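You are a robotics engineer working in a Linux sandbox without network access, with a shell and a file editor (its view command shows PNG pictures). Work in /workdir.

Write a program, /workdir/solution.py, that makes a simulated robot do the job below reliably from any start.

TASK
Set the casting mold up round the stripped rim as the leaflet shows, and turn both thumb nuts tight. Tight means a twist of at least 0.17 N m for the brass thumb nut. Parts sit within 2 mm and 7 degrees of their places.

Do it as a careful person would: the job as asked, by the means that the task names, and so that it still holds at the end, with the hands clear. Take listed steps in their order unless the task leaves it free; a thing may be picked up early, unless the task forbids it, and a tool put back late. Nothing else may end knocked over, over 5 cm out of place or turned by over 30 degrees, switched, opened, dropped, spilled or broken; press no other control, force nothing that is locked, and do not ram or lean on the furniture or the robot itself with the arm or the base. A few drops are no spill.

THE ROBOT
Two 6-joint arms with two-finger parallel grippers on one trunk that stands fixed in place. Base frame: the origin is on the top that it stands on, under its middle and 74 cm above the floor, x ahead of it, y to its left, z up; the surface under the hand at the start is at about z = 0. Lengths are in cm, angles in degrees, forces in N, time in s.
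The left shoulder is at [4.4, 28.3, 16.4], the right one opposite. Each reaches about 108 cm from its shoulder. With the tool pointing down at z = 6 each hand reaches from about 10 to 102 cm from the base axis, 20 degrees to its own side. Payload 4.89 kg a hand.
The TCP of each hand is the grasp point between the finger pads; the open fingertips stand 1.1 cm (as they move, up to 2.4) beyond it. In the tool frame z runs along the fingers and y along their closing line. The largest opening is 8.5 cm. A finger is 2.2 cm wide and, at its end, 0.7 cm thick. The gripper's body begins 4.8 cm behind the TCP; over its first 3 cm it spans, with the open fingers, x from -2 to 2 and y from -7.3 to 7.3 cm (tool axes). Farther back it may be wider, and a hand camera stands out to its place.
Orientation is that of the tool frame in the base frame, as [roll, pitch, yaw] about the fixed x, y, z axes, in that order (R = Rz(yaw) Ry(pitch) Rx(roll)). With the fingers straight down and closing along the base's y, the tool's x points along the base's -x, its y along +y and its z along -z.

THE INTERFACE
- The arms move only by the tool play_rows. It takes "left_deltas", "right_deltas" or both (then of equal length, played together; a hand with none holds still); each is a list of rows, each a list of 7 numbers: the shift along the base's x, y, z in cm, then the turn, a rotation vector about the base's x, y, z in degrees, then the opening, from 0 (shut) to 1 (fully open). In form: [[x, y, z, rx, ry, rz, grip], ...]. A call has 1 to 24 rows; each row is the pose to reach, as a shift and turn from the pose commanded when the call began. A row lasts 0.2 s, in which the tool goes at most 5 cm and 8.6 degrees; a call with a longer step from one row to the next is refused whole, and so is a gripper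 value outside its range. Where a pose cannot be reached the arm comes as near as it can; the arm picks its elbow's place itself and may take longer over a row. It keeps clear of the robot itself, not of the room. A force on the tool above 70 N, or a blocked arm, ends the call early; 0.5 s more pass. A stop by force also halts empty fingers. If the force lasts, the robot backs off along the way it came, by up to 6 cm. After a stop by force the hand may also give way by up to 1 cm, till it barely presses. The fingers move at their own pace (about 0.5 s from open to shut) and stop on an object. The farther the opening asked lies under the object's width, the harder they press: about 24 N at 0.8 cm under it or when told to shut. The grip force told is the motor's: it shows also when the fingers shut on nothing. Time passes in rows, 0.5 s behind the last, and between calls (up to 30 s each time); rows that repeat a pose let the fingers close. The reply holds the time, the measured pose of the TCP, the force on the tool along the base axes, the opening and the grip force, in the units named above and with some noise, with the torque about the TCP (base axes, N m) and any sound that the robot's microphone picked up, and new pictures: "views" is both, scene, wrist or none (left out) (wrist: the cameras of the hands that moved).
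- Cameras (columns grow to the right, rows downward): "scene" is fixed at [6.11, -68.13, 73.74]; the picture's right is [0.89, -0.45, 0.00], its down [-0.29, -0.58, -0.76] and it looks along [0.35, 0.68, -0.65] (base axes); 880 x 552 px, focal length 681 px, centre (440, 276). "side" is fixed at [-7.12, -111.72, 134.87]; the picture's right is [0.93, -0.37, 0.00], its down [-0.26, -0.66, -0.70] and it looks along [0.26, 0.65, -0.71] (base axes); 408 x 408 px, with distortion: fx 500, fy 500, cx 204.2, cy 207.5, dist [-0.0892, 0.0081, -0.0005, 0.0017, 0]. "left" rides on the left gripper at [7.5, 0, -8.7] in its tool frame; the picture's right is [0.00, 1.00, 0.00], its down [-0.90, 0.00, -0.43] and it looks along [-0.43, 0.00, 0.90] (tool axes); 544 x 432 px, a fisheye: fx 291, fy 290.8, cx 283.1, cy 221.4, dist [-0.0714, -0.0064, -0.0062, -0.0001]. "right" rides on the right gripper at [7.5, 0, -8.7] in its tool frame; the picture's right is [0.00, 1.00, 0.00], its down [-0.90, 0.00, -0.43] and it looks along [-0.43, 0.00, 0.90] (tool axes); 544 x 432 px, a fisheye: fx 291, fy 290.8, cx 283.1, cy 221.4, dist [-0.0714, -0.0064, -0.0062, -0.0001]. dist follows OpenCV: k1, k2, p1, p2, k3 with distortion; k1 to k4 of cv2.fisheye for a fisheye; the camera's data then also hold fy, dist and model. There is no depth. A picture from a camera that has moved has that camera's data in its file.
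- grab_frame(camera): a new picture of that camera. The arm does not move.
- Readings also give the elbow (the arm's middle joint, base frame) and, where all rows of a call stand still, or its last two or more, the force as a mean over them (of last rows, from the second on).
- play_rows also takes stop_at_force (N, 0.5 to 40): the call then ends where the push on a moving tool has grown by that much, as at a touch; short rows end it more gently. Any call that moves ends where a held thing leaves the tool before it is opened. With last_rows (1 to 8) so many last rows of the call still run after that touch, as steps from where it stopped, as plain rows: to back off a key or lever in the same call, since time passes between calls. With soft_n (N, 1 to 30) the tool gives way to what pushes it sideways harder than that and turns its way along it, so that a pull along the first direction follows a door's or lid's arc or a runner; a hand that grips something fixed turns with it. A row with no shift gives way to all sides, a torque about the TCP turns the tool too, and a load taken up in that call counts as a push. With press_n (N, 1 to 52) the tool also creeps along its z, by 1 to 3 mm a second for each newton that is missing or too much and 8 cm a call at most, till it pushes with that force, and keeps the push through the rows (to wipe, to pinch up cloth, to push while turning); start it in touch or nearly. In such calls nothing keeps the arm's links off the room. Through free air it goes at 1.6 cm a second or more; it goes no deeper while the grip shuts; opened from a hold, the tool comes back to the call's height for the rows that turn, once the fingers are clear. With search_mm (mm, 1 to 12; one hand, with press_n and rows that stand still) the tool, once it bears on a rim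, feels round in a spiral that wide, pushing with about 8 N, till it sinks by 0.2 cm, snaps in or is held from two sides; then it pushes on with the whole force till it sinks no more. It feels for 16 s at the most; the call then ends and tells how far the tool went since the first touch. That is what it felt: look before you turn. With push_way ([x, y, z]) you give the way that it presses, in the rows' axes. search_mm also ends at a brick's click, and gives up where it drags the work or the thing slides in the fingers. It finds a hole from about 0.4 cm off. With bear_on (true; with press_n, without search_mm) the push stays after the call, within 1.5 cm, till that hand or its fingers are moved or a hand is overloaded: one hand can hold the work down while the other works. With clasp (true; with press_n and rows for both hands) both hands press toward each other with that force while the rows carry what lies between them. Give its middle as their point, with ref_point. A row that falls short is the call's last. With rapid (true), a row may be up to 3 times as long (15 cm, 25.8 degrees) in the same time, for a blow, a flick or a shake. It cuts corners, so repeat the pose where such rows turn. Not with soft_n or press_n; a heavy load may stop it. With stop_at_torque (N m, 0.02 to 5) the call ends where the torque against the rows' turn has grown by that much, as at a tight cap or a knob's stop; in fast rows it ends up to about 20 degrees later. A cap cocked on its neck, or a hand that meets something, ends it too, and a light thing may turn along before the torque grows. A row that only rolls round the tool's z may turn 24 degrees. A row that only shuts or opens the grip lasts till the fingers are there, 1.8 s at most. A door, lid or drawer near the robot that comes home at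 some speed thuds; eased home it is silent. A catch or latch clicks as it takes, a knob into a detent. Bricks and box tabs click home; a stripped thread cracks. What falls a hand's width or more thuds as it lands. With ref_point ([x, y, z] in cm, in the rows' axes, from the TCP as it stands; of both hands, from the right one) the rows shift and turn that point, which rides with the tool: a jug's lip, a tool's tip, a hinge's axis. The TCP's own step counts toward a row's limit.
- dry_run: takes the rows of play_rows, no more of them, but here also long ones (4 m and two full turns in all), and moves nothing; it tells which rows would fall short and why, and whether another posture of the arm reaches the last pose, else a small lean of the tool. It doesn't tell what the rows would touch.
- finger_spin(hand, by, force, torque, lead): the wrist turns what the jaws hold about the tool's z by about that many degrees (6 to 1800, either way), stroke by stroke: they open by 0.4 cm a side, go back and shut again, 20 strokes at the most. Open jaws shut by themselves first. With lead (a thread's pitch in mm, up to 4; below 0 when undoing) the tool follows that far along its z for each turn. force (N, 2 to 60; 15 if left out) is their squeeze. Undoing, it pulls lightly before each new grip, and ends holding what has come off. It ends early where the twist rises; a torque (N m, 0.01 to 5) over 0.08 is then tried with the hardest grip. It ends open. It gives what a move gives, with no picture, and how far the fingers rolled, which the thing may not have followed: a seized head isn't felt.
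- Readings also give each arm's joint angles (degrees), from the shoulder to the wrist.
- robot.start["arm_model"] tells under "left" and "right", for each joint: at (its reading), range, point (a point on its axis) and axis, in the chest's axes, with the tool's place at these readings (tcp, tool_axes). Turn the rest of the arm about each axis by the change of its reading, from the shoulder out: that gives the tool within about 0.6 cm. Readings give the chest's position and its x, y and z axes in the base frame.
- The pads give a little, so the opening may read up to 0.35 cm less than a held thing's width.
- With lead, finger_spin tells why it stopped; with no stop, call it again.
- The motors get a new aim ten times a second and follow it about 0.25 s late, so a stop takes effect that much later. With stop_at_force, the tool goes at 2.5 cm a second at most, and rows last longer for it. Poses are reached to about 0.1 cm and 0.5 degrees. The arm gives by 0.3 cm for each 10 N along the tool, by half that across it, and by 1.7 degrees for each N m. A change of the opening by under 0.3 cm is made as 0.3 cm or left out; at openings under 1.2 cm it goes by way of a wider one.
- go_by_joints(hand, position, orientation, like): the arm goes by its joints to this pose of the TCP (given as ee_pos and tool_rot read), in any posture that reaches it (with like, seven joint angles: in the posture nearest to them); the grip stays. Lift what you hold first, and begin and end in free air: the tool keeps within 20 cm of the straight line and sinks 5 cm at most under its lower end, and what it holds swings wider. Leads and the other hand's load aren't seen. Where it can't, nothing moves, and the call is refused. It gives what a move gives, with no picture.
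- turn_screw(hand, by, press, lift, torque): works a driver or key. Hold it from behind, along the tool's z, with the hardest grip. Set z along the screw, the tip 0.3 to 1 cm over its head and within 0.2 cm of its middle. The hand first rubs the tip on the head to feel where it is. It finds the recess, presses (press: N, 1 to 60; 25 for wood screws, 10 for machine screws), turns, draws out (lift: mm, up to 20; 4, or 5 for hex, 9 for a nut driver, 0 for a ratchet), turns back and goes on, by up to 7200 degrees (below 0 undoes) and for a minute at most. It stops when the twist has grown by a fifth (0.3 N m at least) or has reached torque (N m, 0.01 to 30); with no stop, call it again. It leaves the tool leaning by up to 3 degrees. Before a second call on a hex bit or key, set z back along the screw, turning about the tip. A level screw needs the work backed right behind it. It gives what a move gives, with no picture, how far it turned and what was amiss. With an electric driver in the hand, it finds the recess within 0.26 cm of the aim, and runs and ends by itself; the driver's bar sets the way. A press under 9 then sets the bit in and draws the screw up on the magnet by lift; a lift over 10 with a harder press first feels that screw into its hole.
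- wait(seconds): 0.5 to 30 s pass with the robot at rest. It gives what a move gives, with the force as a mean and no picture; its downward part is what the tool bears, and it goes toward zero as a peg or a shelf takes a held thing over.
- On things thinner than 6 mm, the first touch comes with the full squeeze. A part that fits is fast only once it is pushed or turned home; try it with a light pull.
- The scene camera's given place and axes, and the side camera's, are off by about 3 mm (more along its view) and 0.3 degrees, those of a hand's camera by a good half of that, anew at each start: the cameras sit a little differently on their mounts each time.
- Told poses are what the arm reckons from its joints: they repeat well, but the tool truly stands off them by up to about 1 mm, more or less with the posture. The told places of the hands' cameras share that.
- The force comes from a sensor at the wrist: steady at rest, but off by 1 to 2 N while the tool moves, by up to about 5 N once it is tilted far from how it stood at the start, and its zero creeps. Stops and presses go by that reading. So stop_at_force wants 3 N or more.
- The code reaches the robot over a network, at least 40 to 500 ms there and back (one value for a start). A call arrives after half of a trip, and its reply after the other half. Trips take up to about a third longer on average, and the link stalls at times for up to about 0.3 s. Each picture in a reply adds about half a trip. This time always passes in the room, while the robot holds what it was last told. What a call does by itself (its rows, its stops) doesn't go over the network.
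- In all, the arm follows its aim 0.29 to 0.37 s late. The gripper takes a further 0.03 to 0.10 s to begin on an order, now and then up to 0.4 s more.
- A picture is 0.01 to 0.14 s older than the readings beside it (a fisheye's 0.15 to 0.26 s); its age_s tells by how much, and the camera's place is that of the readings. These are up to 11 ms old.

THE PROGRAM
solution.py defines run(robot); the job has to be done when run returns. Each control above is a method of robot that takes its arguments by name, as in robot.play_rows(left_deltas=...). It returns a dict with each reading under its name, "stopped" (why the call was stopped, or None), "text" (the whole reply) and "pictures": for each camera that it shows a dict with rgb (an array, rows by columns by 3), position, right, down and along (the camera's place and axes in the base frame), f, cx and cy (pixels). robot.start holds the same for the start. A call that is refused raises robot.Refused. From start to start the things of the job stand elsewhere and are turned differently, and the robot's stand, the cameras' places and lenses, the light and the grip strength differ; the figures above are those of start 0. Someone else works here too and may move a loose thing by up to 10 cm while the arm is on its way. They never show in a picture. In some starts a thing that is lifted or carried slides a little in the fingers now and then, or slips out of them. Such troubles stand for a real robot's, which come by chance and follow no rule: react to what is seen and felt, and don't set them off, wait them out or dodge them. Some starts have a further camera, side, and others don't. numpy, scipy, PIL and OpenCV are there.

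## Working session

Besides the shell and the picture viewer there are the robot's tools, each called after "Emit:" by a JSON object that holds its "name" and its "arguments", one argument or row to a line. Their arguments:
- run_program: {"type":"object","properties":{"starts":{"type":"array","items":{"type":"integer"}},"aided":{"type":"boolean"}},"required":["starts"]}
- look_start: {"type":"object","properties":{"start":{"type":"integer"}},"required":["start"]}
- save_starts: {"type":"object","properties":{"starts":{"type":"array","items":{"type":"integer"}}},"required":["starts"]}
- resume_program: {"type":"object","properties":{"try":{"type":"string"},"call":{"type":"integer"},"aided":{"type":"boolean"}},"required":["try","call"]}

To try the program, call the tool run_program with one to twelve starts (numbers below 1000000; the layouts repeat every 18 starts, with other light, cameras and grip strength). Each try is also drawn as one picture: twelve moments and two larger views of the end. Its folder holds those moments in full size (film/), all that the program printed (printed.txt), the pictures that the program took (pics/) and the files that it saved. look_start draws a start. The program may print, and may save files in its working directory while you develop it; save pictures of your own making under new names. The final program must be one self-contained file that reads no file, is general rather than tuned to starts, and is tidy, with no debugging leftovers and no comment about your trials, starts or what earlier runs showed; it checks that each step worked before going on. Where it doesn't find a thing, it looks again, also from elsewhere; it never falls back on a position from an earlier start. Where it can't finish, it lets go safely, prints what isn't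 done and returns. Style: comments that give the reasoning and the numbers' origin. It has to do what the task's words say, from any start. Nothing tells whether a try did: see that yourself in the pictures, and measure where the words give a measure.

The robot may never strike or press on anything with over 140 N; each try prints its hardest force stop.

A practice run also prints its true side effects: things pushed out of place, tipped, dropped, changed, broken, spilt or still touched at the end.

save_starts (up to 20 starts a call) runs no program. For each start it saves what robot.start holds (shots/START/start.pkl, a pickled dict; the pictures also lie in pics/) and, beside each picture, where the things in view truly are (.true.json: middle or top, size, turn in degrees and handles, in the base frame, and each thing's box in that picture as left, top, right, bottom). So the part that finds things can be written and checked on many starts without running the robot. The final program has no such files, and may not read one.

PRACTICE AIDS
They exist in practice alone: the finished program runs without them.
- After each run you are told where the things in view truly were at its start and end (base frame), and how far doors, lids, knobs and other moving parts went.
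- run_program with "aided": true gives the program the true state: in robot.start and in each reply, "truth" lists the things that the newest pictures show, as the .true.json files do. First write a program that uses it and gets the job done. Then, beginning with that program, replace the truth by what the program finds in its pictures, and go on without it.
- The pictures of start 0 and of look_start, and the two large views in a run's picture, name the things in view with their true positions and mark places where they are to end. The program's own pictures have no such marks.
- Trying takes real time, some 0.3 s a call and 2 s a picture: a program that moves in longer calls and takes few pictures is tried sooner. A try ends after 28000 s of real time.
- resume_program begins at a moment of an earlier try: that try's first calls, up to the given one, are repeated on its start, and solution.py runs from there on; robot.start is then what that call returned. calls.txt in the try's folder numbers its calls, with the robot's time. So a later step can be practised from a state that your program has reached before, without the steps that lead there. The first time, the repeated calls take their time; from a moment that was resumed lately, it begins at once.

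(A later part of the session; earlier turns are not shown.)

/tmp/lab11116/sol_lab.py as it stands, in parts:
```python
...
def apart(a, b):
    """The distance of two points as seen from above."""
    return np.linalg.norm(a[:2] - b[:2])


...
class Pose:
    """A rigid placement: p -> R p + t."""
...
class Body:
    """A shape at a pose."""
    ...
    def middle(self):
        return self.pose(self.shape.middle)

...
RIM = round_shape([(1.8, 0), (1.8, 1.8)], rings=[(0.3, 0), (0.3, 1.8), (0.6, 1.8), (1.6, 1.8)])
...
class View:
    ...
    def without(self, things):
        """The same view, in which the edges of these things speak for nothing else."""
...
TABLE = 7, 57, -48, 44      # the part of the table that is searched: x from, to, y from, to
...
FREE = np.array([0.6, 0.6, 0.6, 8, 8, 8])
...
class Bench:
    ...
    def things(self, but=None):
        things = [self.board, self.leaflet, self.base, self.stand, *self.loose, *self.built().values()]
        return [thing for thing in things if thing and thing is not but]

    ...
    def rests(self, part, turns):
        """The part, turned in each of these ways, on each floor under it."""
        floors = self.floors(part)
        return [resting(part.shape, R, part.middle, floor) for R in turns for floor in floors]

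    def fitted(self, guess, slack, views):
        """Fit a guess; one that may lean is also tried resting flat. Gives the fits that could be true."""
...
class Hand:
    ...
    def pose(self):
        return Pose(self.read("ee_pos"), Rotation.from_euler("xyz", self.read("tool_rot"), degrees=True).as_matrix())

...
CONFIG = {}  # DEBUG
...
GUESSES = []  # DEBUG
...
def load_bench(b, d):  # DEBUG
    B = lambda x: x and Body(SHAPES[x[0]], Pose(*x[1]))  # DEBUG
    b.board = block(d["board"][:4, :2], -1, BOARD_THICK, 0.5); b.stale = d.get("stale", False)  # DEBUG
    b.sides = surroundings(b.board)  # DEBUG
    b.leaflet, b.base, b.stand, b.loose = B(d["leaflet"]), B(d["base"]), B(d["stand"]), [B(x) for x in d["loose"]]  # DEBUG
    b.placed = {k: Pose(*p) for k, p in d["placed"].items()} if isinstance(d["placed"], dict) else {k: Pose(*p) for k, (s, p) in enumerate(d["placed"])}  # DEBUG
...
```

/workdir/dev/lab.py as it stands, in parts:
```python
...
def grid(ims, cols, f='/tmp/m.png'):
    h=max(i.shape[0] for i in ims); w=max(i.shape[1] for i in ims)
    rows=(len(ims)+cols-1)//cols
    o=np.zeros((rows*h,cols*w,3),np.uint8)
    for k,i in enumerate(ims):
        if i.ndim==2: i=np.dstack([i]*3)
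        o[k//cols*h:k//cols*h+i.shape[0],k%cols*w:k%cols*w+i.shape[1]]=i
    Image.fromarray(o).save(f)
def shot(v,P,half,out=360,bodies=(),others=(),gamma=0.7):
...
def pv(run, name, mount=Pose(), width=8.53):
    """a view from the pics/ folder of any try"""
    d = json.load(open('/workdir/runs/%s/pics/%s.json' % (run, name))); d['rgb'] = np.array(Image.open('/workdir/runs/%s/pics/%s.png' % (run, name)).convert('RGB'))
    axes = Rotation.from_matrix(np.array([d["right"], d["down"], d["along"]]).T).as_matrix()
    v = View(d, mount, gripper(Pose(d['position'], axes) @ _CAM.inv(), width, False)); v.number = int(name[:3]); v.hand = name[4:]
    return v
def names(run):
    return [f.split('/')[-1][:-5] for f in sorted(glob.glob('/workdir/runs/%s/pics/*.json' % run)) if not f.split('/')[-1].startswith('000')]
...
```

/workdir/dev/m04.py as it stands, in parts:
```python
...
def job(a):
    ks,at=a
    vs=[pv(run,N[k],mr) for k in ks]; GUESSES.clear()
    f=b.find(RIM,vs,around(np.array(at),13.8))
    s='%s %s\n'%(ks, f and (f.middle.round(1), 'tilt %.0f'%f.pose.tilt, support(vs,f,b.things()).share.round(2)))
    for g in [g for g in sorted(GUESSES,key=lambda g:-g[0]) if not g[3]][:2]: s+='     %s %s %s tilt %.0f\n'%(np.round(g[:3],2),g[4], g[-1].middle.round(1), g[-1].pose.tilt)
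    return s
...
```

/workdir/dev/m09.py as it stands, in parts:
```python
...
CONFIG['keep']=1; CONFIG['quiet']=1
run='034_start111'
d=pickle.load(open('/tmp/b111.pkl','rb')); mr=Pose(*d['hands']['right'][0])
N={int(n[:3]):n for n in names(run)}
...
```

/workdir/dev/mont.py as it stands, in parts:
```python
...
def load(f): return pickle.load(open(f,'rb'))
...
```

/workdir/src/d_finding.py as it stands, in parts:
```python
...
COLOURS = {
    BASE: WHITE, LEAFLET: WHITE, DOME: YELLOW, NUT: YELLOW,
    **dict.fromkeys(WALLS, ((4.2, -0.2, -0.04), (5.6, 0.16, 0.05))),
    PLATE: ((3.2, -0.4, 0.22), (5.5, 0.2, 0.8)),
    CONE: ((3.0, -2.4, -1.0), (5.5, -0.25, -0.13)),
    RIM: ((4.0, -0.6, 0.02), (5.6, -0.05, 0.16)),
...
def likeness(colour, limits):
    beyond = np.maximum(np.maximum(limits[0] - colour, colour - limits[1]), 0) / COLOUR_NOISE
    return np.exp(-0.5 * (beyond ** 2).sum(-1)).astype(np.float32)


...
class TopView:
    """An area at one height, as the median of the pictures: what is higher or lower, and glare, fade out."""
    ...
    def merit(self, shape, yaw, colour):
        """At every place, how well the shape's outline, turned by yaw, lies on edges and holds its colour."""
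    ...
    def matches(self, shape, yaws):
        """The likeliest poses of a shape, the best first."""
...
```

```bash
cd /workdir/dev; cat > m12.py <<'E'
from lab import *
CONFIG['keep']=1; CONFIG['quiet']=1
run='034_start111'; d=pickle.load(open('/tmp/b111.pkl','rb')); mr=Pose(*d['hands']['right'][0]); ns=names(run); I=[int(n[:3]) for n in ns]
b=Bench(); load_bench(b,d); ims=[]
T=np.array([16.9,17.9,1.3])
for k in (151,169,208,225,242,259,289):
    i=I.index(k); vs=[pv(run,n,mr) for n in ns[i:i+7]]
    top=TopView(vs,TABLE,1.8,0.2); col=likeness(top.colour,COLOURS[RIM])*top.seen; m=top.merit(RIM,0,col)
    ms=top.matches(RIM,[0]); val=lambda p:m[int(round((p.t[1]-TABLE[2])/0.2)),int(round((p.t[0]-TABLE[0])/0.2))]
    r=[j for j,p in enumerate(ms) if apart(p.t,T)<1.2]
    print(k,'rank',r,[round(float(val(ms[j])),2) for j in r],' top',[(p.t[:2].round(0).tolist(),round(float(val(p)),2)) for p in ms[:5]])
    if r:
        GUESSES.clear(); rest=[v.without(b.things()) for v in vs]; p=Body(RIM,ms[r[0]])
        F=[f for g in b.rests(p,[p.pose.R]) for f in b.fitted(g,FREE,rest)]
        for g in sorted(GUESSES,key=lambda g:-g[0])[:2]: print('    ',np.round(g[:3],2), int(g[3]),g[4], g[-1].middle.round(1), 'tilt %.0f'%g[-1].pose.tilt)
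    if k<210: ims+=[shot(v,T,30,240,gamma=1) for v in vs[:4]]
grid(ims,4)
E
python3 m12.py
```

```text
151 rank [10] [0.27]  top [([27.0, 14.0], 0.47), ([30.0, 14.0], 0.45), ([35.0, 13.0], 0.4), ([30.0, 22.0], 0.37), ([21.0, -9.0], 0.37)]
     [0.97 0.58 0.51] 1 True [16.9 17.8  0.9] tilt 0
     [0.96 0.57 0.51] 1 True [16.9 17.8  0.9] tilt 0
169 rank [9] [0.28]  top [([27.0, 13.0], 0.41), ([33.0, 13.0], 0.41), ([30.0, 13.0], 0.4), ([21.0, -9.0], 0.39), ([27.0, 22.0], 0.38)]
     [0.97 0.56 0.56] 1 True [17.  17.7  0.9] tilt 0
     [0.97 0.51 0.66] 0 True [16.8 17.6  1.5] tilt 0
208 rank [9] [0.3]  top [([27.0, 14.0], 0.46), ([30.0, 14.0], 0.43), ([35.0, 13.0], 0.41), ([21.0, -9.0], 0.35), ([30.0, 22.0], 0.33)]
     [0.98 0.59 0.53] 1 True [17.  17.8  0.9] tilt 0
     [0.98 0.59 0.53] 1 True [17.  17.8  0.9] tilt 0
225 rank [10] [0.29]  top [([27.0, 14.0], 0.47), ([30.0, 14.0], 0.45), ([35.0, 13.0], 0.39), ([30.0, 22.0], 0.38), ([27.0, 22.0], 0.36)]
     [0.98 0.56 0.57] 1 True [16.9 17.8  0.9] tilt 0
     [0.9  0.51 0.53] 0 True [16.9 17.5  1.4] tilt 0
242 rank [9] [0.27]  top [([27.0, 13.0], 0.43), ([30.0, 13.0], 0.42), ([33.0, 13.0], 0.4), ([21.0, -9.0], 0.39), ([27.0, 22.0], 0.37)]
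     [0.98 0.55 0.6 ] 1 True [16.9 17.7  0.9] tilt 0
     [0.94 0.48 0.67] 1 True [16.8 18.   0.9] tilt 0
259 rank [9] [0.29]  top [([27.0, 13.0], 0.44), ([30.0, 13.0], 0.43), ([34.0, 13.0], 0.39), ([21.0, -9.0], 0.35), ([30.0, 22.0], 0.35)]
     [0.98 0.6  0.51] 1 True [16.9 17.8  0.9] tilt 0
     [0.98 0.59 0.51] 1 True [16.9 17.8  0.9] tilt 0
289 rank [7] [0.32]  top [([30.0, 14.0], 0.47), ([27.0, 14.0], 0.44), ([35.0, 13.0], 0.39), ([30.0, 22.0], 0.38), ([21.0, -9.0], 0.35)]
     [0.95 0.53 0.57] 1 True [17.  17.7  1. ] tilt 0
     [0.94 0.53 0.57] 1 True [17.  17.7  1. ] tilt 0
```

View /tmp/m.png

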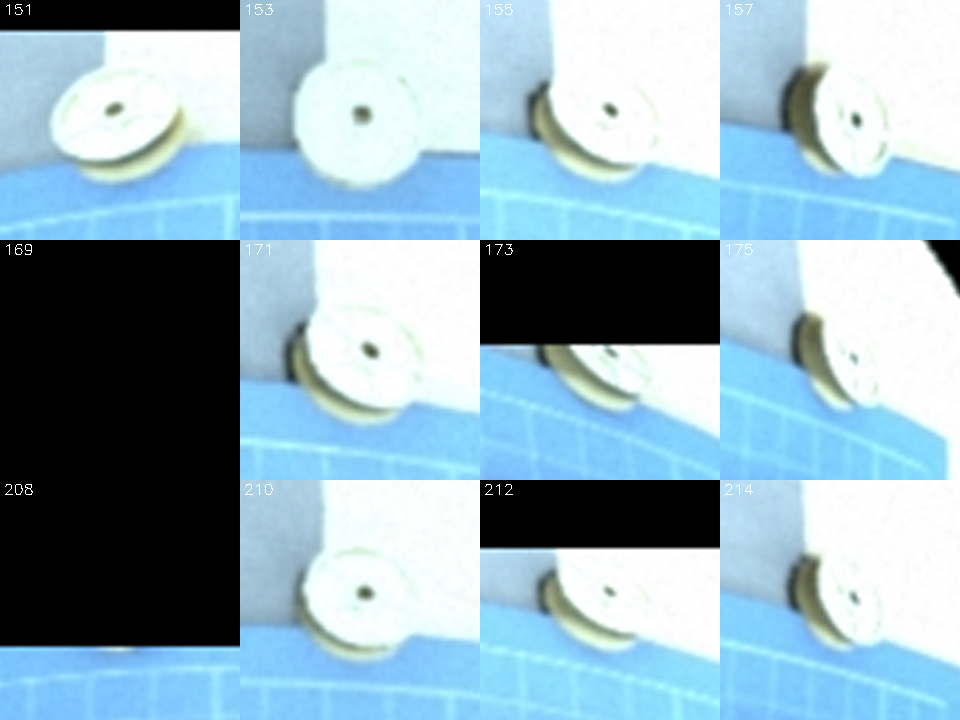

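```bash
cd /workdir; ls; wc -l src/*; cat build.sh
```

```text
build.sh
dev
pics
runs
shots
solution.py
src
start0
    12 src/0_header.py
   277 src/a_geometry.py
   243 src/b_parts.py
   178 src/c_vision.py
   238 src/d_finding.py
   270 src/e_bench.py
   176 src/f_hands.py
    96 src/g_holds.py
   510 src/h_job.py
    90 src/z_debug.py
  2090 total
#!/bin/bash
# usage: build.sh exp <file> | dev ['python lines'] | final
cd /workdir
case $1 in
 exp) cat src/[0a-y]_*.py src/z_debug.py $2 > solution.py;;
 dev) (cat src/[0a-y]_*.py src/z_debug.py; echo "$2") > solution.py;;
 final) cat src/[0a-y]_*.py | grep -v '# DEBUG$' > solution.py;;
esac
python3 -c "import ast;ast.parse(open('solution.py').read())" && wc -l solution.py
```

```bash
cd /workdir; diff -r dev/src_bak_0900 src
```

```text
diff -r dev/src_bak_0900/c_vision.py src/c_vision.py
110c110,111
<     """Of a body's edge points in sight, so many lie within 0.8 px of an edge in the pictures."""
---
>     """Of a body's edge points in sight, so many lie within 0.8 px of an edge in the pictures,
>     and so many of the others where those are burnt out to white."""
112a114
>     burnt: int
121,122c123,124
<         """To compare poses that differ in a few edges only: a hidden edge counts neither for nor against."""
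<         return self.good - 0.4 * self.seen
---
>         """To compare poses that differ in a few edges only: one that can't show counts neither for nor against."""
>         return self.good - 0.4 * (self.seen - self.burnt)
126c128
<     good = seen = 0
---
>     counts = np.zeros(3, int)
131,132c133,135
<             good, seen = good + ((np.abs(offset) < 0.8) & (steepness > 2.5)).sum(), seen + len(pixels)
<     return Support(good, seen)
---
>             good, burnt = (np.abs(offset) < 0.8) & (steepness > 2.5), view.sample(pixels[None])[0].min(1) > 250
>             counts += good.sum(), len(good), (burnt & ~good).sum()
>     return Support(*counts)
diff -r dev/src_bak_0900/d_finding.py src/d_finding.py
15d14
< BLUE = (3.0, 0.3, -0.06), (5.4, 1.4, 0.12)
90,91c89,93
<         """The blue board that the kit lies on, as far as it is in view."""
<         blue = ndimage.binary_opening(likeness(self.colour, BLUE) * self.seen > 0.5, iterations=3)
---
>         """The blue board that the kit lies on, as far as it is in view; it fills about half of the area.
>         The grey mat beside it is 0.5 less blue. A camera's cast shifts both alike, so the limit is put between them."""
>         _, blueness, greenness = np.moveaxis(self.colour, -1, 0)
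>         blue = (blueness > np.percentile(blueness[self.seen], 75) - 0.25) & (greenness < 0.2) & self.seen
>         blue = ndimage.binary_opening(blue, iterations=3)
diff -r dev/src_bak_0900/e_bench.py src/e_bench.py
42a43,49
> def kept_in(pose, board):
>     """That pose of a hand, which spans 10 cm each way, moved clear of the room's wall and of the tall things
>     that stand from 15 cm beyond the board's right end."""
>     near, right, _ = board.points().min(0)
>     return Pose((min(pose.t[0], near + 42), max(pose.t[1], right - 3), pose.t[2]), pose.R)
> 
> 
50,53c57,60
<         shares = [support(views, wall, [stand]).share for wall in walls]
<         log_walls(shares)  # DEBUG
<         if max(shares) > FOUND + 0.05:
<             found.append(walls[np.argmax(shares)])
---
>         supports = [support(views, wall, [stand]) for wall in walls]
>         if max(shown.share for shown in supports) > FOUND + 0.05:
>             # Most of a short wall's edges also lie on a long one, so what decides is whether the further ones show.
>             found.append(walls[np.argmax([shown.good - FOUND * shown.seen for shown in supports])])
73,77c80,85
<     def floors(self, point):
<         """The heights of what lies under a point, or within 0.4 cm of that."""
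<         rays = unit(at_height(np.vstack([(0, 0), polygon(0, 0, 0.4, 6)]), -100))
<         ranges = np.min([thing.entry(point + 100 * Z, rays) for thing in self.things()], 0)
<         return {round(max(point[2] + 100 - distance, 0), 1) for distance in ranges}
---
>     def floors(self, part):
>         """The heights of what lies under a part's middle, or so near that the part may rest on its edge."""
>         eye, reach = part.middle + 100 * Z, np.clip(0.4 * part.shape.size[1], 0.4, 1.5)
>         rays = unit(at_height(np.vstack([(0, 0), polygon(0, 0, reach, 6)]), -100))
>         ranges = np.min([thing.entry(eye, rays) for thing in self.things()], 0)
>         return {round(max(eye[2] - distance, 0), 1) for distance in ranges}
159c167
<         floors = self.floors(part.middle)
---
>         floors = self.floors(part)
215c223,224
<         """Measure a part that is none of the known things: by the hints, else anywhere in the area."""
---
>         """Measure a part that is none of the known things: by the hints, else anywhere in the area.
>         Returns the part, or None, and the share of its edges that show."""
222,225c231,235
<         if fits:
<             _, _, slack, part = max(fits, key=lambda fitted: fitted.merit)
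<             fit(views, [part], [slack], self.things(self.leaflet), FINE, view_slack=ARM)
<             return part
---
>         if not fits:
>             return None, 0
>         _, share, slack, part = max(fits, key=lambda fitted: fitted.merit)
>         fit(views, [part], [slack], self.things(self.leaflet), FINE, view_slack=ARM)
>         return part, share
239c249
<             while self.missing(shape) and (part := self.find(shape, views, TABLE, enough=FOUND + 0.05)):
---
>             while self.missing(shape) and (part := self.find(shape, views, TABLE, enough=FOUND + 0.05)[0]):
253c263
<                 part = self.find(seat.shape, views, around(seat.middle, 12), [([seat], FREE)])
---
>                 part, _ = self.find(seat.shape, views, around(seat.middle, 12), [([seat], FREE)])
258a269,270
> 
> 
diff -r dev/src_bak_0900/f_hands.py src/f_hands.py
142,144c142
<         view = View(self.readings["pictures"][self.name], self.mount or Pose(), gripper(self.pose, self.width, False))
<         log_view(self, view)  # DEBUG
<         return view
---
>         return View(self.readings["pictures"][self.name], self.mount or Pose(), gripper(self.pose, self.width, False))
diff -r dev/src_bak_0900/h_job.py src/h_job.py
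25a26
>         self.in_vain = False    # no part has been confirmed since the table was last looked over
71c72
<         poses = [above @ Pose((x, y, 0)) for x, y in ((0, -7), (-8, 0), (0, 7))]
---
>         poses = [kept_in(above @ Pose((x, y, 0)), self.bench.board) for x, y in ((0, -7), (-8, 0), (0, 7))]
84c85,88
<         hand, bench = self.hand, self.bench
---
>         # The two cameras differ in brightness, and what is lost in glare in one may show in the other.
>         if self.in_vain:
>             self.change_hands()
>         hand, bench, self.in_vain = self.hand, self.bench, True
136c140
<         for _ in range(4):
---
>         for look in range(4):
141c145
<             views = self.look_at(part, 70 * misses)
---
>             views = self.look_at(part, 70 * (look > 0))
147,148c151,152
<             found = bench.find(shape, views, around(part.middle, 12 + shape.size[0] / 2),
<                                [(seats, SEATED), ([part], FREE)])
---
>             found, share = bench.find(shape, views, around(part.middle, 12 + shape.size[0] / 2),
>                                       [(seats, SEATED), ([part], FREE)])
156c160,162
<             if found and apart(found.middle, part.middle) < 2.5:
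---
>             # Among thousands of guesses, one may fit the wood's grain fairly well, but not twice in the same way.
>             if found and (apart(found.middle, part.middle) < 2.5 if share > SURE else unlike(found, part) < 0.3):
>                 self.in_vain = False
377c383
<             log("  in hand", view.number, (self.load.middle - before).round(2), "tilt %.1f" % (hand.pose @ self.load.pose).tilt, ["%d/%d" % found for found in supports])  # DEBUG
---
>             log("  in hand", view.number, (self.load.middle - before).round(2), "tilt %.1f" % (hand.pose @ self.load.pose).tilt, ["%d/%d" % found[:2] for found in supports])  # DEBUG
diff -r dev/src_bak_0900/z_debug.py src/z_debug.py
82a83,85
> plain_look = Hand.look  # DEBUG
> def logged_look(self, *goals): view = plain_look(self, *goals); log_view(self, view); return view  # DEBUG
> Hand.look = logged_look  # DEBUG
```

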